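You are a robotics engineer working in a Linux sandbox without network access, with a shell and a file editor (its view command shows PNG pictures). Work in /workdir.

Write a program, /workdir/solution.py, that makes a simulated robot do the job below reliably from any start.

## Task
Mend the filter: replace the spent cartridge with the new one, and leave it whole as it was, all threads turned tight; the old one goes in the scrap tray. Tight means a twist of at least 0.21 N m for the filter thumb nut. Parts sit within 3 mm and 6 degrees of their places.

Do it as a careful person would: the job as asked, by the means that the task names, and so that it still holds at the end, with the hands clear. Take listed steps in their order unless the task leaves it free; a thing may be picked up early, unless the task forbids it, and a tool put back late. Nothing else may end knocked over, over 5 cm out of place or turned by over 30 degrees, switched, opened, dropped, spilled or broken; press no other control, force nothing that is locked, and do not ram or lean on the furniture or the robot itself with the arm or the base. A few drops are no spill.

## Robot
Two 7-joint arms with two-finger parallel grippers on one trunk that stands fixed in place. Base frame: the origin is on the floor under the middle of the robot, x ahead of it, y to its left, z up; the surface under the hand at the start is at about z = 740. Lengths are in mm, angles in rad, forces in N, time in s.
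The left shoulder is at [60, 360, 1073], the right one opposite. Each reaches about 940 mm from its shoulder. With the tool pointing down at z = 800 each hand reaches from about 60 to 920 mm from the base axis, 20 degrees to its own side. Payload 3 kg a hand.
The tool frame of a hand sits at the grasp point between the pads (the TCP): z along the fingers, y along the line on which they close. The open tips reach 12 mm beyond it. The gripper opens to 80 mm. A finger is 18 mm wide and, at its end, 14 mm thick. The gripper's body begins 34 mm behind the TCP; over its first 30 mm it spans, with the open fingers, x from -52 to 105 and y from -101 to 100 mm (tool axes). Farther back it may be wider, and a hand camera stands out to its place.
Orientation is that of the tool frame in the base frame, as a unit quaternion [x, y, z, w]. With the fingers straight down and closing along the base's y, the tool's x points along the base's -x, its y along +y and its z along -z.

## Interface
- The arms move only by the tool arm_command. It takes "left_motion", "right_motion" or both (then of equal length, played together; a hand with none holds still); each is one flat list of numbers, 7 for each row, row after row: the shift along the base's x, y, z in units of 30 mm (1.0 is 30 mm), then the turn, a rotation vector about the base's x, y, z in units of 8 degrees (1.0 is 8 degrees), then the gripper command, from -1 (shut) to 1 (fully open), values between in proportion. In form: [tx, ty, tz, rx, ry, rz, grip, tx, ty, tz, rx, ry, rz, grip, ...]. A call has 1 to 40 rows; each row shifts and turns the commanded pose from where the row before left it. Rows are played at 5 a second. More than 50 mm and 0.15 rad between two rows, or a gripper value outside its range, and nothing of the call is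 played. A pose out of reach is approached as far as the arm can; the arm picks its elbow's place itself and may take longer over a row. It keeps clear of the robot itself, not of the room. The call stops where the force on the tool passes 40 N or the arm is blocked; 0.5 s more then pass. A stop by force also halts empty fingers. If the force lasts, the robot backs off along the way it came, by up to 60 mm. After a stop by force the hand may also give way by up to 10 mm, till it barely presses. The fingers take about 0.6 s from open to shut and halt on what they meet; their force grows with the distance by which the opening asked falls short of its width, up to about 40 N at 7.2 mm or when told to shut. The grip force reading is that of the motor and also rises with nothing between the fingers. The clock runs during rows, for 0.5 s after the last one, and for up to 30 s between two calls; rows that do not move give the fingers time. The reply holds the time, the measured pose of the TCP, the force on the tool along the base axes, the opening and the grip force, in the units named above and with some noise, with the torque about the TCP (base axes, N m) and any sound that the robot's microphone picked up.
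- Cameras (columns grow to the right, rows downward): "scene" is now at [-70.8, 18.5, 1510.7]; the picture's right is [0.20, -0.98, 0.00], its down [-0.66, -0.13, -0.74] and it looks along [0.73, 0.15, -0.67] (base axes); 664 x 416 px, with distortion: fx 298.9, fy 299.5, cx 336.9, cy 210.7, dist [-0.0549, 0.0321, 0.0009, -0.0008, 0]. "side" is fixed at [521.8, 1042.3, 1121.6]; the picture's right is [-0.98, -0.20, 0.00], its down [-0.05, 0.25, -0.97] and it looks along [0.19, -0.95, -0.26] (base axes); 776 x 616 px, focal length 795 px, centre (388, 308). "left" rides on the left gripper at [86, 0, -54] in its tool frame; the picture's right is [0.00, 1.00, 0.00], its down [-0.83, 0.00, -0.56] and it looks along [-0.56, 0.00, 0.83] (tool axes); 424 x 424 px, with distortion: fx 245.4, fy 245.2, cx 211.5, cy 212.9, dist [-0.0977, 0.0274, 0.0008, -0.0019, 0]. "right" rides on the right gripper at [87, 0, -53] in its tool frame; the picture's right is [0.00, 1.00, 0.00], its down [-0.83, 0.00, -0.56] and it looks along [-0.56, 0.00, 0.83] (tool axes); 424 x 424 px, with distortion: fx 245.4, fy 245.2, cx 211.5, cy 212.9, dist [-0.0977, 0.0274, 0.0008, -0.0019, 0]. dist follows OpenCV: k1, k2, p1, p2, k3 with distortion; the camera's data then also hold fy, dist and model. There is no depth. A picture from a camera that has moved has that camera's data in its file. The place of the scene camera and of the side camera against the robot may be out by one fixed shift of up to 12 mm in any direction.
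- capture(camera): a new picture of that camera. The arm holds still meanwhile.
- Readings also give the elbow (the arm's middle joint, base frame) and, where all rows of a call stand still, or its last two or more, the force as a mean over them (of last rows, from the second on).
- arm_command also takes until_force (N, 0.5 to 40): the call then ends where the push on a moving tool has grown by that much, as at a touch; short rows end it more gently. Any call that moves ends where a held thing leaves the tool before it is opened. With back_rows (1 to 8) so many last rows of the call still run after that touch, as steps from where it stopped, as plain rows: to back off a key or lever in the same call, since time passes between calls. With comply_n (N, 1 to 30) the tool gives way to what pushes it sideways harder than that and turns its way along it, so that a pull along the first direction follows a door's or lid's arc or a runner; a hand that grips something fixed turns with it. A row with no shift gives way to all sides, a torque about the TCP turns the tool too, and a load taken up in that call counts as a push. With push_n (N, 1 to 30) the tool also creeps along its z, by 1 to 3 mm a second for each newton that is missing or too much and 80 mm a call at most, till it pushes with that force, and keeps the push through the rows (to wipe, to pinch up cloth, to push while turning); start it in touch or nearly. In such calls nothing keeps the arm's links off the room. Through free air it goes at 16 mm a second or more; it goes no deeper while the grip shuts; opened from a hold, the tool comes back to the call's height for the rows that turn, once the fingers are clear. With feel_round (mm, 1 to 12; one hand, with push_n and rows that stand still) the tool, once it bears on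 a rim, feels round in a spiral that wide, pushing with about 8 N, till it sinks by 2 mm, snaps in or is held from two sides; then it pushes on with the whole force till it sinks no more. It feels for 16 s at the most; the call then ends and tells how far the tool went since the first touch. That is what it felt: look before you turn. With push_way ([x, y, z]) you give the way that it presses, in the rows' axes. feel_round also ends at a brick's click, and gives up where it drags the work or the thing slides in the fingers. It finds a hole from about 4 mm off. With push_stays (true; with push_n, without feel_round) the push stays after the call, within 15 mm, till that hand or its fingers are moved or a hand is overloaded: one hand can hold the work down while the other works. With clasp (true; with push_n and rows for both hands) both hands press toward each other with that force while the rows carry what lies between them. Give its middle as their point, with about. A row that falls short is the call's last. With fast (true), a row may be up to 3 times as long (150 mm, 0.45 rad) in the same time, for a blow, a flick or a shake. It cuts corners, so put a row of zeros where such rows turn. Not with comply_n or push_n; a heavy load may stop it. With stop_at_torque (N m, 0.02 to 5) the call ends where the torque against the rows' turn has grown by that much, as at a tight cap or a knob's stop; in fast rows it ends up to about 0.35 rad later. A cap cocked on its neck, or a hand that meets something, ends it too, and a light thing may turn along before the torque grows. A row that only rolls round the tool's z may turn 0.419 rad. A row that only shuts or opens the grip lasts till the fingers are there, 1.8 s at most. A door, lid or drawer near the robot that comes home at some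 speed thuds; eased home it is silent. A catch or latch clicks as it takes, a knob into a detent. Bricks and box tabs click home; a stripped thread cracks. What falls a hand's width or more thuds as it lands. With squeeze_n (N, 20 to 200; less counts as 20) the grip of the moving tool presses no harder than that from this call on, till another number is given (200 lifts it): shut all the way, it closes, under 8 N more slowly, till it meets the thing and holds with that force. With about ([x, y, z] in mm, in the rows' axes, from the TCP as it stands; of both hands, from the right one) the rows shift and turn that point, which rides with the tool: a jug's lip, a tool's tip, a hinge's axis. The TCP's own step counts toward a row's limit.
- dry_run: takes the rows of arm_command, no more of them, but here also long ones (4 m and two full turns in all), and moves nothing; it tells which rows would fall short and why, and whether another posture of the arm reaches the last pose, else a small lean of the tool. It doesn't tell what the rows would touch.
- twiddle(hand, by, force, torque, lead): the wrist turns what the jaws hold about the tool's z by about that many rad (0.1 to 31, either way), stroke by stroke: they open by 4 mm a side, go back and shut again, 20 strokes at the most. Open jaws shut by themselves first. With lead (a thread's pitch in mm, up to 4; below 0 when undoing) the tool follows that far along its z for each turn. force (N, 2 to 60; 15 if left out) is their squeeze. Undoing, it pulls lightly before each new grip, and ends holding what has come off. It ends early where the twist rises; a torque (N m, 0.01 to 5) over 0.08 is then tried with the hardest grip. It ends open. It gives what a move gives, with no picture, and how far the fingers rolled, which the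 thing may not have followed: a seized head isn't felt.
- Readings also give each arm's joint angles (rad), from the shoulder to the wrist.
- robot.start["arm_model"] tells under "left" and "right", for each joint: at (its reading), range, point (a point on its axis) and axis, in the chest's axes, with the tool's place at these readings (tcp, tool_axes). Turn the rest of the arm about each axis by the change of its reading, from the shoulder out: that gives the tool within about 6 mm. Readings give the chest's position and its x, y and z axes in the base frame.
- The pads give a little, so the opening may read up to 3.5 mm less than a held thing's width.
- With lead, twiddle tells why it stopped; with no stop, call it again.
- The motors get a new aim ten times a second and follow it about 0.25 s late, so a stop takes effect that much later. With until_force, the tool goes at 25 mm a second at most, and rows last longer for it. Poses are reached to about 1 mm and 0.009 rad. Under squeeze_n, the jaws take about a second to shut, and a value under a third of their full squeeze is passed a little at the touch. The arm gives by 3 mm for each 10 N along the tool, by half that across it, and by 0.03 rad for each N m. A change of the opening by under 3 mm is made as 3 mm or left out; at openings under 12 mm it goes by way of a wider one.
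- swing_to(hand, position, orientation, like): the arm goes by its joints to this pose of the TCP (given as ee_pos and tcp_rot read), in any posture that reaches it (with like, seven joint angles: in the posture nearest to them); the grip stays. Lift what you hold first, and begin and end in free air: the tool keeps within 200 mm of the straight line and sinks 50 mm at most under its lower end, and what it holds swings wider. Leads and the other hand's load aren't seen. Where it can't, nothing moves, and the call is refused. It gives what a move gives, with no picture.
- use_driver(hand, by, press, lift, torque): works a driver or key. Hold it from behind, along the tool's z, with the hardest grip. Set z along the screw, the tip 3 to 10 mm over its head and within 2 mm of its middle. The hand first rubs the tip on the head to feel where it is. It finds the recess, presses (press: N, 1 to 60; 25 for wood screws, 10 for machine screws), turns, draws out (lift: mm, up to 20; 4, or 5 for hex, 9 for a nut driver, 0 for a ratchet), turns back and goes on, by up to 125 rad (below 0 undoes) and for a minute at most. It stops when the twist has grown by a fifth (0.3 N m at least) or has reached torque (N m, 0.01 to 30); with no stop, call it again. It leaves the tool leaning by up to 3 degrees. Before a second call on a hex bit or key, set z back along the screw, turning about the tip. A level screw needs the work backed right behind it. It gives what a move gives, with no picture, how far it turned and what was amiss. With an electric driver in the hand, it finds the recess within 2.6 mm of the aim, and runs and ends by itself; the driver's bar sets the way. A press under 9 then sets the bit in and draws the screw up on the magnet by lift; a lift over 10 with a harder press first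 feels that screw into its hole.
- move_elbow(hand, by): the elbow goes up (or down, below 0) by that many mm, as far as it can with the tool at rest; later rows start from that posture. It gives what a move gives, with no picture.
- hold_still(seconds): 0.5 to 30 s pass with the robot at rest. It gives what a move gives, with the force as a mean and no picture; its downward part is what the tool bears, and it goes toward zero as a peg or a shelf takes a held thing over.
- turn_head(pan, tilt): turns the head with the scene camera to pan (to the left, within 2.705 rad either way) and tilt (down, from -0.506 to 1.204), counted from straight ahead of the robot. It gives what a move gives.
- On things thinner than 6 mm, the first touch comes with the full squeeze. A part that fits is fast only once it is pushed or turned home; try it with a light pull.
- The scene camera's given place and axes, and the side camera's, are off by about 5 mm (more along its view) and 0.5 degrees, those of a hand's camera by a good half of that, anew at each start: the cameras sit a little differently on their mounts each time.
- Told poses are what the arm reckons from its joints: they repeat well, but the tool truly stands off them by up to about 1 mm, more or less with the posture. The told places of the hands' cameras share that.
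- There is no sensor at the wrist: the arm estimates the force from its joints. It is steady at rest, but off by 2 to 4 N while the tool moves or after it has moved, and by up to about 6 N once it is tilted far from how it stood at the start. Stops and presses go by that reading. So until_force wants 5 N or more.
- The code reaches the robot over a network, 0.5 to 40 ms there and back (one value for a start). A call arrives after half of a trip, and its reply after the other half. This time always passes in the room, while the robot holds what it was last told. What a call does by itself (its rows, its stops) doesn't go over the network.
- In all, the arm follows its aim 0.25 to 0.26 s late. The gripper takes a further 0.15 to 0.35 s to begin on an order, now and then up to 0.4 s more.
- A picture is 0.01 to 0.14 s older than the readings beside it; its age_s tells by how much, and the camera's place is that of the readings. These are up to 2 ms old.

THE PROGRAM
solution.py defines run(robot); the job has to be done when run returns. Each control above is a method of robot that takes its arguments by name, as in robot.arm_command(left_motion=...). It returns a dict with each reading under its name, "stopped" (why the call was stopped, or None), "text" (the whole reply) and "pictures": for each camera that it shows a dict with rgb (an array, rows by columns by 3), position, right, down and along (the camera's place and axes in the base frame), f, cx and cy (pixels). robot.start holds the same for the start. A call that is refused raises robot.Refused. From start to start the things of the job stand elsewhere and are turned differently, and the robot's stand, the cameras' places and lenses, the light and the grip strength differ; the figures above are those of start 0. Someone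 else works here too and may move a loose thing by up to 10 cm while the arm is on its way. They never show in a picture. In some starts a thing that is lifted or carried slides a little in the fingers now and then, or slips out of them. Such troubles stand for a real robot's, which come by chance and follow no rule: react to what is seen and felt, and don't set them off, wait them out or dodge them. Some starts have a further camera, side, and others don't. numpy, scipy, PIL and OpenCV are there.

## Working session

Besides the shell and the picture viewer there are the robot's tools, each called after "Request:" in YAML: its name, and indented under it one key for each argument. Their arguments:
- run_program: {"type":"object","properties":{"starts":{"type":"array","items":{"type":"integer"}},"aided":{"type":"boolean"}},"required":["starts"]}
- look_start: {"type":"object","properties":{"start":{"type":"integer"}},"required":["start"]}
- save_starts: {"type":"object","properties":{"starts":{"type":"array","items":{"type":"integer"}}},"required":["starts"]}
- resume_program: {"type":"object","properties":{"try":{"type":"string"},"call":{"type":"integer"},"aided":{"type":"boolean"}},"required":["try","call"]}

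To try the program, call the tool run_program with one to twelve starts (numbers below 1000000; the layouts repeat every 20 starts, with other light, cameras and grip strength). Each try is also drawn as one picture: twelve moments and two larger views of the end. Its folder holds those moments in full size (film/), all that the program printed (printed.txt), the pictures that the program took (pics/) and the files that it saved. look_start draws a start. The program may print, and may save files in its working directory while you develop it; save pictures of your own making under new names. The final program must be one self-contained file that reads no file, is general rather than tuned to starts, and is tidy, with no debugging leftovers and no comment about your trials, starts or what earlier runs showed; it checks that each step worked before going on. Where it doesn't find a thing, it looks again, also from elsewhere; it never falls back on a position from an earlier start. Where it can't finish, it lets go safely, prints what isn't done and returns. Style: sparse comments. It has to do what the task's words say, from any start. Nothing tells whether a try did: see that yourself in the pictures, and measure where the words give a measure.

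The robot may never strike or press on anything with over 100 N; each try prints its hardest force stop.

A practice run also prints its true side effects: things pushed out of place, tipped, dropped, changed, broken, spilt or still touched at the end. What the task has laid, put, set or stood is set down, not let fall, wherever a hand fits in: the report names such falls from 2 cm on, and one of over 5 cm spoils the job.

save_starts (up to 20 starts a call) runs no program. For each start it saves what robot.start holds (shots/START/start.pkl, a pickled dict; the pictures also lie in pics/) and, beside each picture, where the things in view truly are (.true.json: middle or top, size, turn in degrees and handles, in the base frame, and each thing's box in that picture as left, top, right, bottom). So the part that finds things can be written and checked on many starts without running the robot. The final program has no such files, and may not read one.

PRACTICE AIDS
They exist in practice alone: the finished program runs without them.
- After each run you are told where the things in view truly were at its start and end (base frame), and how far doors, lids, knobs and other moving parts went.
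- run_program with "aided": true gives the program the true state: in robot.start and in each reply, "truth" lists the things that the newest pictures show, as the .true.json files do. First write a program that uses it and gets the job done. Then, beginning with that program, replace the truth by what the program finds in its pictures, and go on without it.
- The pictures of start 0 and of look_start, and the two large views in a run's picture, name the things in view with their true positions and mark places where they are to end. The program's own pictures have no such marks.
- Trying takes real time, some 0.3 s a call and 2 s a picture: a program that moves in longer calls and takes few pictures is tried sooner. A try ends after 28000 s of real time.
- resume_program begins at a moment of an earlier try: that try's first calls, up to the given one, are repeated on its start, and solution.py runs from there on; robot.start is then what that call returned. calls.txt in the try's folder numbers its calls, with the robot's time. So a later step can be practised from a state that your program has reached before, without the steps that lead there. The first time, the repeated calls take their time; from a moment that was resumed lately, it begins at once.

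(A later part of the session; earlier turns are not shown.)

```bash
cd /workdir; ls; wc -l src/*.py; cat build.sh
```

```text
a1.py
alib.py
bowls.pkl
build.sh
cal.pkl
common.py
core_old.py
drops1.py
dv.py
e.py
exp1.py
final.py
fk.py
flip1.py
keep_v1.py
lg.py
mont.py
mv.py
o.txt
pics
runs
shots
solution.py
src
start0
t1.py
t10.py
t10b.py
t11.py
t12.py
t13.py
t14.py
t15.py
t16.py
t17.py
t18.py
t19.py
t2.py
t20.py
t21.py
t22.py
t23.py
t24.py
t25.py
t26.py
t27.py
t28.py
t29.py
t3.py
t30.py
t31.py
t32.py
t33.py
t34.py
t35.py
t36.py
t37.py
t38.py
t39.py
t4.py
t40.py
t41.py
t42.py
t43.py
t44.py
t45.py
t5.py
t6.py
t7.py
t8.py
t9.py
v
vis0.py
  235 src/arm.py
  581 src/core.py
   93 src/dev.py
  749 src/job.py
 1658 total
#!/bin/bash
cd /workdir
cat src/core.py src/arm.py src/job.py > final.py
if [ "$1" = final ]; then cp final.py solution.py; else cat final.py src/dev.py $1 > solution.py; fi
python -c "import solution"
```

```bash
cd /workdir; cat src/core.py
```

```text
"""Changes the cartridge of a water filter.

The thumb nut, the bowl and the pressure plate come off and are set aside, the spent cartridge goes
into the scrap tray, and the filter is built up again around the new one. Things are found by fitting
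their outlines to the pictures. A pose is six numbers: a point and a direction. Units: mm and degrees.
"""
import copy
from collections import namedtuple
from contextlib import suppress
from itertools import product

import cv2
import numpy as np
from scipy.spatial.transform import Rotation as Rot

UP = np.array([0.0, 0.0, 1.0])
TABLE, BOARD, TRAY_FLOOR, BASE, BLOCK, ROD_TOP = 740, 749, 753, 757, 791, 906


def unit(v):
    return v / np.maximum(np.linalg.norm(v, axis=-1, keepdims=True), 1e-9)


def heading(degrees):
    a = np.radians(degrees)
    return np.stack([np.cos(a), np.sin(a), 0 * a], -1)


def azimuth(v):
    return np.degrees(np.arctan2(v[1], v[0]))


def apart(a, b):
    return np.hypot(a[..., 0] - b[..., 0], a[..., 1] - b[..., 1])


def lean_of(pose):
    return np.degrees(np.arccos(np.clip(unit(pose[3:])[2], -1, 1)))


def rings(pose, profile):
    """Points on circles (radius, height) round the axis of a pose."""
    across = unit(np.cross(pose[3:], [0.3, 0.9, 0.1]))
    ring = heading(np.arange(0, 360, 30.0))[:, :2] @ [across, np.cross(pose[3:], across)]
    return np.concatenate([pose[:3] + z * pose[3:] + r * ring for r, z in profile])


# ---------------------------------------------------------------- pictures and outlines

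def colour(light=0.0, blue=0.0, red=0.0):
    """Weights of the log colour channels; steps in such a mix don't depend on exposure or cast."""
    return tuple(light / 3 + blue * np.array([-0.6, -0.4, 1.0]) + red * np.array([1.0, -1.0, 0.0]))


GREY = colour(light=1)
Edges = namedtuple('Edges', 'pixel normal length outer')


class View:
    """A picture with its camera; a hand's own fingers and palm are masked out.

    In a signed view an outline has to differ from its surroundings the way that its colour says.
    """

    def __init__(self, pic, mount=(0,) * 6, opening=None, signed=True):
        self.told = np.array(pic['position'], float), np.array([pic['right'], pic['down'], pic['along']], float)
        self.focal = np.array([pic['f'], pic.get('fy', pic['f'])])
        self.centre = np.array([pic['cx'], pic['cy']])
        self.dist = np.array(pic.get('dist', [0.0] * 5), float)
        self.log = np.log(np.asarray(pic['rgb'], np.float32) + 10)
        self.free = np.zeros(self.log.shape[:2], bool)
        self.free[2:-2, 2:-2] = True
        if opening is not None:
            rows, cols = np.indices(self.free.shape)
            self.free &= (rows < 380) & ((rows < 271) | (abs(cols - self.centre[0]) < 1.03 * opening - 7))
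        self.taken = np.zeros_like(self.free)
        self.signed = signed
        self.cache = {}
        self.remount(mount)

    def less(self, things):
        """The same view, in which the outlines of these things count for nothing else."""
        mask = np.zeros(self.free.shape, np.uint8)
        for thing in things:
            pixel, normal, length, outer = (x[0] for x in thing.shape[0].edges(self, thing.pose[None]))
            along = normal[:, ::-1] * [-1, 1] * (np.minimum(length, 40)[:, None] / 2 + 1)
            strokes = np.stack([pixel - along, pixel + along], 1)[outer]
            cv2.polylines(mask, np.rint(strokes).astype(np.int32), False, 1, 6)
        view = copy.copy(self)
        view.taken = mask > 0
        return view

    def share(self, thing):
        """How much of a thing's outline lies in the picture."""
        e = thing.shape[0].edges(self, thing.pose[None])
        return np.sum(e.length * self.free[self.index(e.pixel)]) / (np.sum(e.length) + 1e-6)

    def remount(self, mount):
        eye, axes = self.told
        self.eye = eye + np.asarray(mount[:3]) @ axes
        self.axes = Rot.from_rotvec(mount[3:]).as_matrix() @ axes

    def local(self, points):
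        return (points - self.eye) @ self.axes.T

    def pixel(self, local):
        depth = np.maximum(local[..., 2], 5)
        x, y = np.clip(local[..., 0] / depth, -2, 2), np.clip(local[..., 1] / depth, -2, 2)
        k1, k2, p1, p2 = self.dist[:4]
        r2 = x * x + y * y
        k = 1 + r2 * (k1 + k2 * r2)
        return np.stack([x * k + 2 * p1 * x * y + p2 * (r2 + 2 * x * x),
                         y * k + 2 * p2 * x * y + p1 * (r2 + 2 * y * y)], -1) * self.focal + self.centre

    def rays(self, pixels):
        flat = cv2.undistortPoints(((pixels - self.centre) / self.focal).reshape(-1, 1, 2), np.eye(3), self.dist)
        return np.c_[flat[:, 0], np.ones(len(flat))] @ self.axes

    def index(self, pixels):
        h, w = self.free.shape
        at = np.rint(pixels).astype(int)
        return np.clip(at[..., 1], 0, h - 1), np.clip(at[..., 0], 0, w - 1)

    def where(self, points):
        return self.index(self.pixel(self.local(points)))

    def shade(self, mix, blur):
        if (mix, blur) not in self.cache:
            self.cache[mix, blur] = cv2.GaussianBlur(self.log @ np.float32(mix), (0, 0), blur)
        return self.cache[mix, blur]

    def blue(self, points):
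        return np.median(self.shade(colour(blue=1), 1.2)[self.where(points)])

    def brown(self, blur):
        """Where most pixels are not much redder, bluer or lighter than the table."""
        limits = (colour(red=1), 0.42), (colour(blue=1), 0.2), (GREY, 0.2)
        shades = [(self.shade(mix, 1.2), limit) for mix, limit in limits]
        inside = np.all([shade < np.median(shade[:270]) + limit for shade, limit in shades], 0)
        return cv2.GaussianBlur(np.float32(inside), (0, 0), blur) > 0.7

    def slope(self, mix, blur):
        """Gradient of a colour mix, scaled so that a step peaks at its own height."""
        if (mix, blur, 'slope') not in self.cache:
            down, right = np.gradient(self.shade(mix, blur))
            self.cache[mix, blur, 'slope'] = np.dstack([right, down]) * np.float32(2.5 * np.hypot(blur, 1))
        return self.cache[mix, blur, 'slope']

    def edges(self, point, tangent, outward, shown, outer):
        """Projects short pieces of edge that are given in the camera's axes."""
        plane = np.cross(tangent, point)
        plane *= np.where(np.sum(plane * outward, -1, keepdims=True) < 0, -1, 1)
        size = np.hypot(plane[..., 0], plane[..., 1]) + 1e-9
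        length = self.focal[0] * size / np.maximum(point[..., 2], 5) ** 2
        return Edges(self.pixel(point), plane[..., :2] / size[..., None], length * shown * np.where(outer, 1, 0.35),
                     outer)


class Turned:
    """Rims and flanks of a turned part at (centre, axis); its profile runs from bore to bore, foot first.

    Seen from under the foot, the foot's rim looks wider by `lip`.
    """

    def __init__(self, profile, mixes, contrast, opaque=True, blur=1.2, lip=0):
        self.profile, self.mixes, self.contrast, self.opaque, self.blur = profile, mixes, contrast, opaque, blur
        self.screens = profile[1:-1] if opaque else []
        runs = np.diff(profile, axis=0)
        normals = np.degrees(np.arctan2(-runs[:, 0], runs[:, 1]))
        normals = np.r_[normals[0], normals, normals[-1]]
        rows = []
        for k, (r, z) in enumerate(profile):
            if normals[k + 1] >= normals[k]:
                n = int(np.clip(2 * r, 12, 36))
                rows += [(r, z, (i + 0.5) * 360 / n, *normals[k:k + 2], 0, 2 * np.pi * r / n) for i in range(n)]
            if abs(normals[k + 1]) < 1:
                n = int(np.clip(runs[k, 1] / 5, 2, 14))
                step = runs[k, 1] / n
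                rows += [(r, z + (i + 0.5) * step, 0, 0, 0, side, step) for i in range(n) for side in (-1, 1)]
        self.r, self.z, angle, a, b, self.side, self.step = np.array(rows, float).T
        self.lip = lip * (self.z == profile[0][1])
        self.round, self.a, self.b = (heading(x).T[:2] for x in (angle, a, b))

    def edges(self, view, poses):
        centre, axis = view.local(poses[:, :3]), unit(poses[:, 3:]) @ view.axes.T
        height = -np.sum(centre * axis, 1, keepdims=True)
        toward = -centre - height * axis
        away = np.linalg.norm(toward, axis=1, keepdims=True) + 1e-6
        frame = np.stack([toward / away, np.cross(axis, toward / away), axis], 1)
        flank, r = self.side != 0, self.r + self.lip * (height < self.z)
        c = np.where(flank, np.minimum(r / away, 1), self.round[0])
        s = np.where(flank, self.side * np.sqrt(1 - c * c), self.round[1])
        a, b = (n[0] * (away * c - r) + n[1] * (height - self.z) > 0 for n in (self.a, self.b))
        outer = np.where(flank, away > r, a != b)
        shown = (outer | (a & b & ~flank & self.opaque)) & (r * view.focal[0] > 3.2 * np.hypot(away, height))
        for radius, z in self.screens:
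            t = (z - self.z) / (height - self.z + 1e-6)
            crosses = np.hypot(r * c * (1 - t) + t * away, r * s * (1 - t)) < radius - 0.2
            shown &= ~(crosses & (t > 1e-3))
            outer &= ~(crosses & (t < -1e-3))

        def vector(out, around, along):
            return np.stack([out * c - around * s, out * s + around * c, along + 0 * c], -1) @ frame
        return view.edges(centre[:, None] + vector(r, 0, self.z), vector(0, self.step * ~flank, self.step * flank),
                          vector(self.a[0] + self.b[0], 0, self.a[1] + self.b[1]), shown, outer)


class Slab:
    """Outline of a level box at (centre of its foot, direction of its length)."""

    def __init__(self, length, width, low, high, corner, mixes, contrast):
        self.mixes, self.contrast, self.blur = mixes, contrast, 1.2
        rows = []
        for turn, depth, span in ((0, length, width), (90, width, length), (180, length, width), (270, width, length)):
            out, along = heading(turn), heading(turn + 90)
            n = int(np.clip(span / 9, 8, 20))
            step = (span - 2 * corner) / n
            for k in np.arange(n) - (n - 1) / 2:
                rows += [(out * depth / 2 + along * k * step + z * UP, along * step, out, face)
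                         for z, face in ((low, -UP), (high, UP))]
        self.elements = np.array(rows).transpose(1, 0, 2)

    def edges(self, view, poses):
        x = unit(poses[:, 3:] * [1, 1, 0])
        frame = np.stack([x, np.cross(UP, x), UP + 0 * x], 1) @ view.axes.T
        point, tangent, a, b = (e @ frame for e in self.elements)
        point = point + view.local(poses[:, :3])[:, None]
        outer = (np.sum(a * point, -1) < 0) != (np.sum(b * point, -1) < 0)
        return view.edges(point, tangent, a + b, outer, outer)


def support(piece, view, poses, blur=0):
    """A piece's edges at each pose, the length of each that is in the picture, and how well it is seen there."""
    e = piece.edges(view, poses)
    at = view.index(e.pixel)
    slopes = [view.slope(mix, max(blur, piece.blur))[at] for mix in (GREY, *piece.mixes)]
    across = np.array([-np.einsum('...k,...k', g, e.normal) for g in slopes])
    power = np.array([np.einsum('...k,...k', g, g) for g in slopes])
    floor = np.array([0.1] + [piece.contrast] * len(piece.mixes))[:, None, None] ** 2
    aligned = (2 * across ** 2 - power) / (power + floor)
    rim = np.max((across * abs(across) / (power + floor))[1:] if view.signed else aligned, 0)
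    return e, e.length * view.free[at], np.where(view.taken[at], 0, np.where(e.outer, rim, aligned[0]))


def agreement(shape, view, poses, blur=0):
    """How well the picture bears out the shape at each pose: about 0 for clutter, 1 at best."""
    poses = np.atleast_2d(poses)
    if len(poses) > 600:
        return np.concatenate([agreement(shape, view, p, blur) for p in np.array_split(poses, len(poses) // 300)])
    total = seen = whole = 0
    for piece in shape:
        e, shown, match = support(piece, view, poses, blur)
        total += np.sum(shown * match, 1)
        seen += np.sum(shown, 1)
        whole += np.sum(e.length, 1)
    return total / np.maximum(seen, 0.75 * whole + 1e-6)


def merit(thing, view, pose):
    """The agreement at one pose. A brown thing has to show all round, since any strip of table has two sides."""
    score = agreement(thing.shape, view, pose)[0]
    if not thing.brown:
        return score
    e, shown, match = support(thing.shape[0], view, pose[None])
    weights = shown[0, :, None] * (e.normal[0] @ heading(np.arange(0, 180, 7.5))[:, :2].T) ** 2
    return min(score, np.min(match[0] @ weights / (weights.sum(0) + 1e-6)) + 0.15)


def nearest_edges(view, piece, e, reach):
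    """For each piece of edge, the distance along its normal to the picture's edge, and a weight."""
    pixel, normal, length, outer = (x[0] for x in e)
    steps = np.arange(-reach, reach + 0.1, 0.5)
    at = (pixel[:, None] + steps[:, None] * normal[:, None]).astype(np.float32)
    blur = max(piece.blur, 2 * (reach > 5))
    grey, *own = (-np.sum(cv2.remap(view.slope(mix, blur), at, None, cv2.INTER_LINEAR) * normal[:, None], -1)
                  for mix in (GREY, *piece.mixes))
    rim = np.max(own, 0) / piece.contrast
    if not view.signed:
        rim = np.maximum(np.max(np.abs(own), 0) / piece.contrast, abs(grey) / 0.2)
    strength = np.where(outer[:, None], rim, abs(grey) / 0.1)
    left, mid, right = strength[:, :-2], strength[:, 1:-1], strength[:, 2:]
    peaks = np.where((mid > left) & (mid >= right), mid * np.exp(-(steps[1:-1] / reach) ** 2), 0)
    best = np.arange(len(at)), peaks.argmax(1)
    left, mid, right = left[best], mid[best], right[best]
    offset = steps[1:-1][best[1]] + 0.25 * np.clip((right - left) / np.maximum(2 * mid - left - right, 1e-6), -1, 1)
    weight = np.minimum(length / 4, 1) * view.free[view.index(pixel)] * (peaks[best] > 0)
    return offset, weight * mid * mid / (mid * mid + 1)


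def settle(model, start, spread, reaches=(6, 4, 3, 2.5)):
    """Robust least squares of the edges that model(x) lists onto the pictures' edges.

    `spread` says how far each of x may stray from `start`.
    """
    start, spread = np.array(start, float), np.array(spread, float)
    x, loose = start.copy(), np.flatnonzero(spread)
    for reach in reaches:
        now = model(x)
        offset, weight = (np.concatenate(c) for c in zip(*(nearest_edges(*item, reach) for item in now)))
        slopes = np.zeros((len(offset), len(loose)))
        for column, k in enumerate(loose):
            nudged = model(x + np.eye(len(x))[k] * spread[k] / 1000)
            slopes[:, column] = 1000 * np.concatenate([np.sum((b.pixel - a.pixel) * a.normal, -1)[0]
                                                       for (_, _, a), (_, _, b) in zip(now, nudged)])
        step = np.zeros(len(loose))
        for scale in (reach / 1.5, reach / 2, reach / 3, reach / 3):
            w = weight / (1 + ((offset - slopes @ step) / scale) ** 2) ** 2
            step = np.linalg.solve(slopes.T @ (w[:, None] * slopes) + np.eye(len(loose)),
                                   slopes.T @ (w * offset) - (x - start)[loose] / spread[loose])
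        x[loose] += step * spread[loose]
    return x


def outline(shape, views, pose):
    return [(view, piece, piece.edges(view, pose[None])) for view in views for piece in shape]


Match = namedtuple('Match', 'score pose')
POSSIBLE, LIKELY, SURE = 0.35, 0.47, 0.6


def refine(thing, views, pose, spread, reaches=(6, 4, 3, 2.5)):
    pose = settle(lambda x: outline(thing.shape, views, x), pose, spread, reaches)
    pose[3:] = unit(pose[3:])
    return Match(np.mean([merit(thing, view, pose) for view in views]), pose)


def best(matches):
    return max(matches, key=lambda m: m.score, default=Match(0.0, None))


# ---------------------------------------------------------------- the things of the job

class Fixture:
    """A box-like thing that stands level at a known height."""

    brown = False

    def __init__(self, name, shape, level, size, period, step):
        self.name, self.shape, self.levels, self.size = name, shape, [level], size
        self.stances = [(0, heading(np.arange(0, period, step)))]
        self.pose = None

    def spread(self, pose):
        return [10, 10, 0, 0.1, 0.1, 0]


class Part:
    """A turned part. `grips` is the TCP's height over its centre with the tool upright and at 45 degrees."""

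    levels = [TABLE, BOARD, TRAY_FLOOR, BASE, BLOCK]
    brown = False

    def __init__(self, name, shape, radius, height, seat, width, grips, tilt, leans):
        self.name, self.shape, self.size, self.radius, self.height = name, shape, radius, radius, height
        self.width, self.grips, self.tilt = width, grips, tilt
        self.profile = np.array(shape[0].profile, float)
        self.profile[:, 0] *= radius / self.profile[:, 0].max()
        self.seat = seat + height / 2
        self.tall, self.two_ended = height > 2 * radius, 180 not in leans
        self.stances = []
        for lean in leans:
            ways = heading(np.arange(0, 180 if self.two_ended else 360, 15.0) if 0 < lean < 180 else np.zeros(1))
            self.stances.append((self.rest(lean), ways * np.sin(np.radians(lean)) + UP * np.cos(np.radians(lean))))
        self.pose = None

    def obstacle(self):
        lean = lean_of(self.pose)
        top = self.pose[2] + self.rest(180 - lean)
        if not 10 < lean < 170:
            return column(self.pose, top, self.radius)
        length = self.height * np.sin(np.radians(lean)) + 2 * self.radius * abs(self.pose[5])
        return column(self.pose, top, 0, length, 2 * self.radius, unit(self.pose[3:5]))

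    def handicap(self, pose):
        """What a flat part's score loses when its boss is up, since the boss's rims show only faintly."""
        taper = self.profile[1, 0] - self.profile[-2, 0]
        return 0 if self.tall else 0.012 * max(taper * pose[5], 0)

    def points(self, pose):
        return rings(pose, [*self.profile, self.profile[1] * [0.6, 1]])

    def rest(self, lean):
        """Height of the centre over the lowest point."""
        return np.max(self.profile @ [np.sin(np.radians(lean)), -np.cos(np.radians(lean))])

    def spread(self, pose):
        turn = 0.3 * (abs(pose[5]) < 0.99)
        return [10, 10, 0, turn, turn, 0]


def make_things():
    blue = colour(blue=1)
    tube = [(5.5, -37.5), (20.8, -37.5), (20.8, 37.5), (5.5, 37.5)]
    board = Fixture('board', [Slab(600, 250, 0, 9, 0, [colour(light=0.7, blue=1)], 0.15)], TABLE, 55, 180, 4)
    head = Fixture('filter head', [Slab(150, 130, 0, 8.5, 0, [blue], 0.12),
                                   Slab(79, 79, 8.5, 40, 6, [colour(light=-1)], 0.25)], BOARD, 65, 180, 7.5)
    tray = Fixture('scrap tray', [Slab(120, 120, 0, 30, 10, [colour(red=1)], 0.25)], BOARD, 60, 90, 10)
    knob = Turned([(4, -8), (8, -8), (8, -5.5), (14.1, -2), (14.1, 7.6), (4, 7.6)],
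                  [colour(light=-0.7, blue=0.6)], 0.25)
    glass = Turned([(5, -48.5), (27.2, -48.5), (27.2, 44), (24.5, 48.5), (5, 48.5)], [blue], 0.06, False, 2, 1.8)
    hole = Turned([(0, 47.9), (5, 47.9), (5, 48.1), (0, 48.1)], [colour(blue=-1)], 0.05, False)
    disc = Turned([(4.5, -8), (22.1, -8), (22.1, -3), (12, -3), (12, 8), (4.5, 8)], [colour(blue=-1)], 0.25)
    brown = Turned(tube, [colour(light=-0.3, red=2), colour(red=-0.5), colour(light=0.7), colour(light=-0.7)], 0.12)
    white = Turned(tube, [blue, colour(light=0.3)], 0.12)
    nut = Part('thumb nut', [knob], radius=14.3, height=16, seat=888, width=28.5,
               grips=(6.5, 9.5), tilt=0, leans=(0, 45, 90, 180))
    bowl = Part('bowl', [glass, hole, hole], radius=29, height=97, seat=BLOCK, width=58,
                grips=(36.5, 29.5), tilt=0, leans=(0, 90, 180))
    plate = Part('pressure plate', [disc], radius=22, height=16, seat=866, width=24,
                 grips=(12, 15), tilt=0, leans=(0, 90, 135, 180))
    spent, new = (Part(name, [shape], radius=21, height=75, seat=BLOCK, width=42,
                       grips=(23.5, 23.5), tilt=45, leans=(0, 90))
                  for name, shape in (('spent cartridge', brown), ('new cartridge', white)))
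    spent.brown = True
    return board, head, tray, nut, bowl, plate, spent, new


def column(at, top, radius=0.0, length=0.0, width=0.0, way=(1.0, 0.0)):
    """An obstacle: a rounded rectangle that reaches up to `top`."""
    return [at[0], at[1], way[0], way[1], length / 2, width / 2, radius, top]


def gaps(points, columns):
    x, y, c, s, length, width, radius, _ = np.asarray(columns, float).T
    dx, dy = points[:, :1] - x, points[:, 1:2] - y
    return np.hypot(np.maximum(abs(dx * c + dy * s) - length, 0), np.maximum(abs(dy * c - dx * s) - width, 0)) - radius


class Bench:
    """What is known of where everything is."""

    def __init__(self):
        self.board, self.head, self.tray, *self.parts = make_things()
        self.nut, self.bowl, self.plate, self.spent, self.new = self.parts
        self.stack = [self.spent, self.plate, self.bowl, self.nut]

    def loose(self):
        return [part for part in self.parts if part.pose is not None and part not in self.stack]

    def under(self, part):
        """What lies under this part in the mended filter."""
        order = [self.new, self.plate, self.bowl, self.nut]
        return order[:order.index(part)] if part in order else []

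    def seated(self, part):
        return np.r_[self.head.pose[:2], part.seat, UP]

    def put_head(self, pose):
        for part in self.stack:
            if part.pose is None:
                part.pose = np.r_[pose[:2], part.seat, UP]
            else:
                part.pose[:2] += pose[:2] - self.head.pose[:2]
        self.head.pose = pose

    def place(self, back, left, z=TABLE):
        """A point given from the board's middle: away from the robot, and to its left."""
        along = self.board.pose[3:] * np.sign(self.board.pose[4])
        return np.r_[self.board.pose[:2], z] + back * np.cross(along, UP) + left * along

    def surfaces(self):
        """Table, board, filter head, tray floor, and the leaflet's stand behind the board."""
        if self.board.pose is None:
            return [column((600, 0), TABLE, length=800, width=1200)]
        way, head = self.board.pose[3:], self.head.pose
        found = [column(self.place(0, -55), TABLE, 0, 1170, 800, way), column(self.board.pose, BOARD, 0, 600, 250, way),
                 column(head, BASE, 0, 150, 130, head[3:]), column(head, BLOCK, 0, 80, 80, head[3:]),
                 column(self.place(270, 245), BLOCK + 1, 0, 630, 240, way)]
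        if self.tray.pose is not None:
            found.append(column(self.tray.pose, TRAY_FLOOR, 0, 116, 116, self.tray.pose[3:]))
        return found

    def obstacles(self, without=()):
        """What the hands must keep clear of: also a wall on the right, clutter on the left and the leaning leaflet."""
        found = self.surfaces() + [column((0, 0), TABLE, 3000)]
        if self.board.pose is not None:
            way, head = self.board.pose[3:], self.head.pose
            found += [column(head, 783, 0, 152, 16, head[3:]), column(head, 797, 37), column(head, ROD_TOP, 4),
                      column(self.place(100, 900), 1010, 0, 520, 800, way),
                      column(self.place(0, -760), 2000, 0, 200, 2000, way)]
            found += [column(self.place(270 + (z - TABLE) * 0.53, 245), z + 28, 0, 630, 240, way)
                      for z in range(BLOCK, 1000, 28)]
        if self.tray.pose is not None:
            for out in heading(azimuth(self.tray.pose[3:]) + np.arange(0, 360, 90)):
                found.append(column(self.tray.pose[:3] + 58.5 * out, BOARD + 30, 0, 3, 120, out))
        return np.array(found + [p.obstacle() for p in self.parts if p.pose is not None and p not in without])

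    def floor(self, points):
        columns = np.array(self.surfaces())
        return np.max(np.where(gaps(np.atleast_2d(points), columns) <= 0, columns[:, -1], 0), 1)

    def rise(self, points, beside, above, without=()):
        """How far these points have to go up to be clear of everything; below 0 if they have room to spare."""
        columns = self.obstacles(without)
        return np.max(np.where(gaps(points, columns) < beside, columns[:, -1] + above - points[:, 2:], -1000))

    def propped(self, part, pose):
        """Whether a part could stay in this odd pose: something has to hold it up, and it can't sink in."""
        points, columns = part.points(pose), self.obstacles([part])
        lowest = self.floor(points).min()
        near = columns[np.any(gaps(points, columns) < 4, 0), -1]
        return near.max() > lowest > 0 and points[:, 2].min() > lowest - 3

    def has_room(self, thing, pose):
        """Whether a part could be there without reaching far into the filter or the tray's walls."""
        if thing not in self.parts or self.board.pose is None:
            return True
        thick = min(thing.radius, thing.height / 2)
        core = pose[:3] + np.outer([-1, 0, 1], pose[3:]) * (thing.height / 2 - thick)
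        columns = self.obstacles([thing, *self.loose()])
        beside, above = np.maximum(gaps(core, columns), 0), np.maximum(core[:, 2:] - columns[:, -1], 0)
        return np.hypot(beside, above).min() > 0.4 * thick

    def in_tray(self, part):
        inside = column(self.tray.pose, 0, 0, 90, 90, self.tray.pose[3:])
        low = part.pose[2] - part.rest(lean_of(part.pose)) < TRAY_FLOOR + 6
        return low and gaps(part.pose[None], [inside])[0, 0] <= 0

    def unexplained(self, view, thing):
        known = [t for t in (self.head, self.tray, *self.loose()) if t.pose is not None and t is not thing]
        return view.less(known) if thing in self.parts else view

    def search(self, thing, view, near=None, radius=150):
        """The best matches of a thing at rest in a picture, two for each way in which it can lie."""
        view = self.unexplained(view, thing)
        middle = np.r_[near[:2], TABLE + 25] if near is not None else view.eye + view.axes[2] * (
            view.eye[2] - TABLE) / max(-view.axes[2, 2], 0.5)
        size = thing.size * view.focal[0] / np.linalg.norm(view.eye - middle)
        blur = min((1.2, 2, 3, 4.5, 6), key=lambda b: abs(b - 0.2 * size))
        piece = thing.shape[0]
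        stands_out = np.max([view.shade(mix, round(size / 2.5, 1)) - view.shade(mix, round(min(2.5 * size, 70)))
                             for mix in piece.mixes], 0)
        stride = int(np.ceil(1.2 * blur))
        likely = (stands_out > 0.25 * piece.contrast) | (thing is self.board)
        if thing.brown:
            likely &= view.brown(size / 2.5)
        pixels = stride * np.argwhere((view.free & likely)[::stride, ::stride])
        if not len(pixels):
            return []
        rays = view.rays(pixels[np.argsort(-stands_out[tuple(pixels.T)])][:, ::-1].astype(float))
        rays = rays[rays[:, 2] < -0.2]
        levels, rays = np.tile(thing.levels, len(rays)), np.repeat(rays, len(thing.levels), 0)
        matches = []
        for height, ways in thing.stances:
            points = view.eye + rays * ((levels + height - view.eye[2]) / rays[:, 2])[:, None]
            floor = self.floor(points)
            valid = floor == levels if thing in self.parts else (floor > 0) & (floor <= BLOCK)
            if near is not None:
                valid &= apart(points, near) < radius
            points = points[valid][:60000 // len(ways)]
            if not len(points):
                continue
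            poses = np.c_[np.repeat(points, len(ways), 0), np.tile(ways, (len(points), 1))]
            scores = agreement(thing.shape, view, poses, blur)
            for _ in range(2):
                pose = poses[scores.argmax()]
                matches.append(refine(thing, [view], pose, thing.spread(pose), (2 * blur + 2, blur + 3, 4, 3, 2.5)))
                scores[apart(poses, pose) < 0.7 * thing.size] = -1
        return sorted((m for m in matches if self.has_room(thing, m.pose)), key=lambda m: -m.score)

    def track(self, thing, view, tolerance):
        """Checks a thing against a picture and follows it if it has moved. False if it isn't seen there."""
        match = refine(thing, [self.unexplained(view, thing)], thing.pose, thing.spread(thing.pose))
        if match.score < SURE:
            moved = best(self.search(thing, view, thing.pose))
            if moved.score > max(LIKELY, match.score + 0.12):
                match = moved
        if match.score < LIKELY:
            return False
        if apart(match.pose, thing.pose) > tolerance or abs(match.pose[3:] @ thing.pose[3:]) < 0.99:
            if thing is self.head:
                self.put_head(match.pose)
            else:
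                thing.pose = match.pose
        return True

    def refresh(self, view):
        for thing in (self.head, self.tray, *self.loose()):
            if view.share(thing) > 0.7:
                self.track(thing, view, 4)
```

```bash
cd /workdir; cat src/arm.py
```

```text
# ---------------------------------------------------------------- the arms

class Setback(Exception):
    """A step went wrong in a way that another attempt may mend."""


class OutOfReach(Setback):
    """The arm can't go where it was sent."""


class Slip(Setback):
    def __init__(self, part):
        super().__init__(f'the {part.name} slipped out')
        self.part = part


class Stuck(Exception):
    """The job can't be finished."""


def orientation(yaw, tilt, bank=0):
    """The tool points down, turned by yaw; a tilt swings its tips ahead and its camera down, a bank to the left."""
    return Rot.from_euler('XZY', [bank, yaw, -tilt], degrees=True) * Rot.from_quat([0, 1, 0, 0])


def turned(turn, pose, shift=0):
    return np.r_[turn.apply(pose[:3]) + shift, turn.apply(pose[3:])]


def hand_points(opening):
    """Points on the fingers, the gripper's body, its camera and its stem, in the tool frame."""
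    body = [(x, y, -34 - 0.25 * abs(x)) for x in np.linspace(-52, 52, 11) for y in np.linspace(-101, 101, 21)]
    sides = [(x, y, z) for x in (-52, 52) for y in np.linspace(-101, 101, 17) for z in (-62, -80, -100)]
    camera = [(x, y, z) for x, z in ((66, -38), (80, -34), (93, -34), (105, -34), (108, -52), (112, -70), (95, -88))
              for y in (-22, -8, 8, 22)]
    fingers = [(x, side * (opening / 2 + y), z) for side in (-1, 1) for x in (-9, 0, 9)
               for y, z in ((0, 12), (7, 12), (14, 12), (0, -5), (15, -8), (23, -19), (32, -30))]
    stem = [(*58 * way[:2], z) for way in heading(np.arange(0, 360, 20)) for z in (-125, -160, -200, -240, -280)]
    return np.array(body + sides + camera + fingers + stem)


HOUSING = np.array([(x, y, -np.sqrt(100 ** 2 - x * x - y * y))
                    for x in range(-98, 99, 14) for y in range(-98, 99, 14) if np.hypot(x, y) < 100])


class Arm:
    """One arm. Rows are relative, so it keeps the pose that was last asked for."""

    CAMERA = np.array([86.0, 0.0, -54.0])

    def __init__(self, robot, side):
        self.robot, self.side = robot, side
        self.sign = 1 if side == 'left' else -1
        self.shoulder = np.array([60.0, 360.0 * self.sign, 1073.0])
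        self.home = np.array([330.0, 340.0 * self.sign, 1150.0])
        self.opening = 80.0
        self.mount = None
        self.part = self.hold = None
        self.slid = 0.0
        self.adopt(robot.start)

    def reading(self, name):
        return np.array(self.reply[f'{self.side}_{name}'], float)

    def adopt(self, reply):
        self.reply = reply
        self.at, self.turn = self.reading('ee_pos'), Rot.from_quat(self.reading('tcp_rot'))
        _, across, along = self.turn.as_matrix().T
        wound = self.bearing(self.at) + self.sign * np.degrees(self.reading('joint angles')[6])
        yaw = wound + (azimuth(across) - 90 - wound + 180) % 360 - 180
        self.angles = np.array([yaw, np.degrees(np.arctan2(along @ heading(yaw), -along[2]))])

    def bearing(self, point):
        return azimuth(point[:2] - self.shoulder[:2])

    def windings(self, point, *yaws):
        """The ways to write these yaws that the last joint can turn to."""
        bearing = self.bearing(point)
        return [y for yaw in yaws for y in (yaw - 360, yaw, yaw + 360) if -198 < self.sign * (y - bearing) < 110]

    def wrist(self, at, angles):
        """Where the last joint but one is at this pose of the tool."""
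        along = orientation(*angles).apply(UP)
        flange = at[:3] - 207 * along
        return flange + 88 * unit(np.cross(np.cross(along, self.shoulder - flange), along))

    def spans(self, at, angles, spare=0):
        return np.linalg.norm(self.wrist(at, angles) - self.shoulder) < 710 - spare

    def points(self, at, angles, opening=None, loaded=True):
        points = hand_points(self.opening if opening is None else opening)
        if loaded and self.part:
            points = np.r_[points, self.part.points(self.hold)]
        return np.r_[orientation(*angles).apply(points) + at, HOUSING + self.wrist(at, angles)]

    def rows(self, path, step, degrees=8):
        rows, at, turn = [], self.at, self.turn
        for point, angles in path:
            shift, spin = point - at, (orientation(*angles) * turn.inv()).as_rotvec(degrees=True)
            n = int(np.ceil(max(np.linalg.norm(shift) / step, np.linalg.norm(spin) / degrees, 1)))
            rows += [[*shift / 30 / n, *spin / 8 / n]] * n
            at, turn = point, orientation(*angles)
        return rows

    def motion(self, rows):
        return {f'{self.side}_motion': [float(x) for row in rows for x in (*row, self.opening / 40 - 1)]}

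    def reaches(self, path):
        """Whether the arm can go through these poses one after the other."""
        if not all(self.spans(*pose) for pose in path):
            return False
        steps = []
        for (a, turn_a), (b, turn_b) in zip([(self.at, self.angles), *path], path):
            n = int(np.max(np.abs(np.subtract(turn_b, turn_a))) // 35) + 1
            steps += zip(np.linspace(a, b, n + 1)[1:], np.linspace(turn_a, turn_b, n + 1)[1:])
        try:
            return 'every row is in reach' in self.robot.dry_run(**self.motion(self.rows(steps, 2000, 90)))['text']
        except self.robot.Refused:
            return False

    def heed(self, reply):
        """Takes in the reply to a move; returns why the move was stopped, if it was."""
        self.reply, stopped = reply, reply['stopped']
        slipped = self.part and (self.reading('gripper_width') < 8 or 'left the tool' in (stopped or ''))
        if stopped or slipped:
            self.adopt(reply)
        if slipped:
            lost, self.part = self.part, None
            raise Slip(lost)
        return stopped

    def send(self, rows, **options):
        """Plays rows; True if a touch or a feel ended them."""
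        for first in range(0, len(rows), 40):
            stopped = self.heed(self.robot.arm_command(**self.motion(rows[first:first + 40]), **options))
            if stopped and ('feel_round' in options or 'as was asked' in stopped):
                return True
            if stopped:
                raise Setback(stopped)
        return False

    def follow(self, path, step=30, **options):
        """Goes through (point, angles) poses; True if a touch ended it."""
        goal, angles = path[-1]
        far = np.linalg.norm(goal - self.at) > 3
        if self.send(self.rows(path, step), **options):
            return True
        self.adopt(self.reply)
        slack = (self.turn * orientation(*angles).inv()).as_rotvec()
        if np.linalg.norm(self.at - goal) > 4 or np.linalg.norm(slack) > 0.05:
            raise OutOfReach(f'the {self.side} arm fell short')
        self.at = goal + 0.5 * far * (self.at - goal)
        self.turn = Rot.from_rotvec(0.5 * far * slack) * orientation(*angles)
        self.angles = np.array(angles, float)
        return False

    def unbank(self, clear, upright):
        """Draws a level hand back and points it down again, even if its load slips meanwhile."""
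        try:
            self.follow([clear, upright] if abs(self.turn.apply(UP)[2]) < 0.5 else [upright], 25)
        except Slip:
            self.follow([upright], 25)
        self.angles = self.angles[:2]

    def cruise(self, path, wary):
        """Follows a long path with the elbow up; the right one has a wall beside it and is watched all the way."""
        stage = 4 if self.side == 'right' else len(path)
        for first in range(0, len(path), stage):
            elbow = self.reading('elbow')
            aside = (elbow - self.shoulder) @ heading(self.bearing(self.at) - 90)
            winged = self.side == 'right' and (elbow[1] < -430 or aside > 70 and self.bearing(self.at) > 20)
            if winged or abs(aside) > 70 and not (first or self.part):
                with suppress(self.robot.Refused):
                    self.heed(self.robot.move_elbow(hand=self.side, by=200))
                    self.adopt(self.reply)
            if wary and winged and abs(self.reading('joint angles')[0]) > 1.3:
                raise OutOfReach('the shoulder is turning over')
            self.follow(path[first:first + stage], 11 if self.part else 33)

    def twisted(self):
        """Whether the upper arm or the forearm has rolled far from its usual posture."""
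        return np.max(np.abs(self.reading('joint angles')[[2, 4]])) > 1.5

    def swing(self, at, angles):
        """Goes through free air by its joints, to end in its usual posture."""
        out = self.sign * np.radians(self.bearing(at))
        like = [-out, 0, 0, 2.4, 0, 1, self.sign * np.radians(angles[0]) - out]
        try:
            stopped = self.heed(self.robot.swing_to(hand=self.side, position=at.tolist(), like=like,
                                                    orientation=orientation(*angles).as_quat().tolist()))
        except self.robot.Refused as refusal:
            raise OutOfReach(str(refusal))
        self.adopt(self.reply)
        if stopped:
            raise Setback(stopped)

    def lift(self, by, step=15):
        self.follow([(self.at + by * UP, self.angles)], step)

    def lower(self, goal, step):
        """Goes down to the goal or to a touch, which it tries twice; returns how far it stayed above the goal."""
        touched = np.inf
        while self.follow([(goal, self.angles)], step, until_force=7):
            above = self.at[2] - goal[2]
            if above < 1 or touched - above < 1.5:
                return above
            touched = above
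            self.lift(2.5)
            step = min(step, 1.5)
        return 0.0

    def jaws(self, opening, squeeze=40):
        if opening:
            self.part = self.hold = None
        self.opening = opening
        self.send([[0] * 6], squeeze_n=squeeze)
        return self.reading('gripper_width')

    def grasp(self, part, pose):
        """Notes that the shut fingers hold this part."""
        self.part, self.slid = part, 0.0
        self.hold = turned(self.turn.inv(), pose - np.r_[self.at, 0, 0, 0]) * [1, 0, 1, 1, 0, 1]
        self.hold[3:] = unit(self.hold[3:])

    def twiddle(self, **options):
        self.adopt(self.robot.twiddle(hand=self.side, **options))
        self.opening = float(self.reading('gripper_width'))
        return self.reply['stopped']

    def look(self, close=False):
        """A picture; what is close lies in the hand's shade, where its colour can't be trusted."""
        pic = self.robot.capture(camera=self.side)['pictures'][self.side]
        return View(pic, np.zeros(6) if self.mount is None else self.mount, self.reading('gripper_width'), not close)
```

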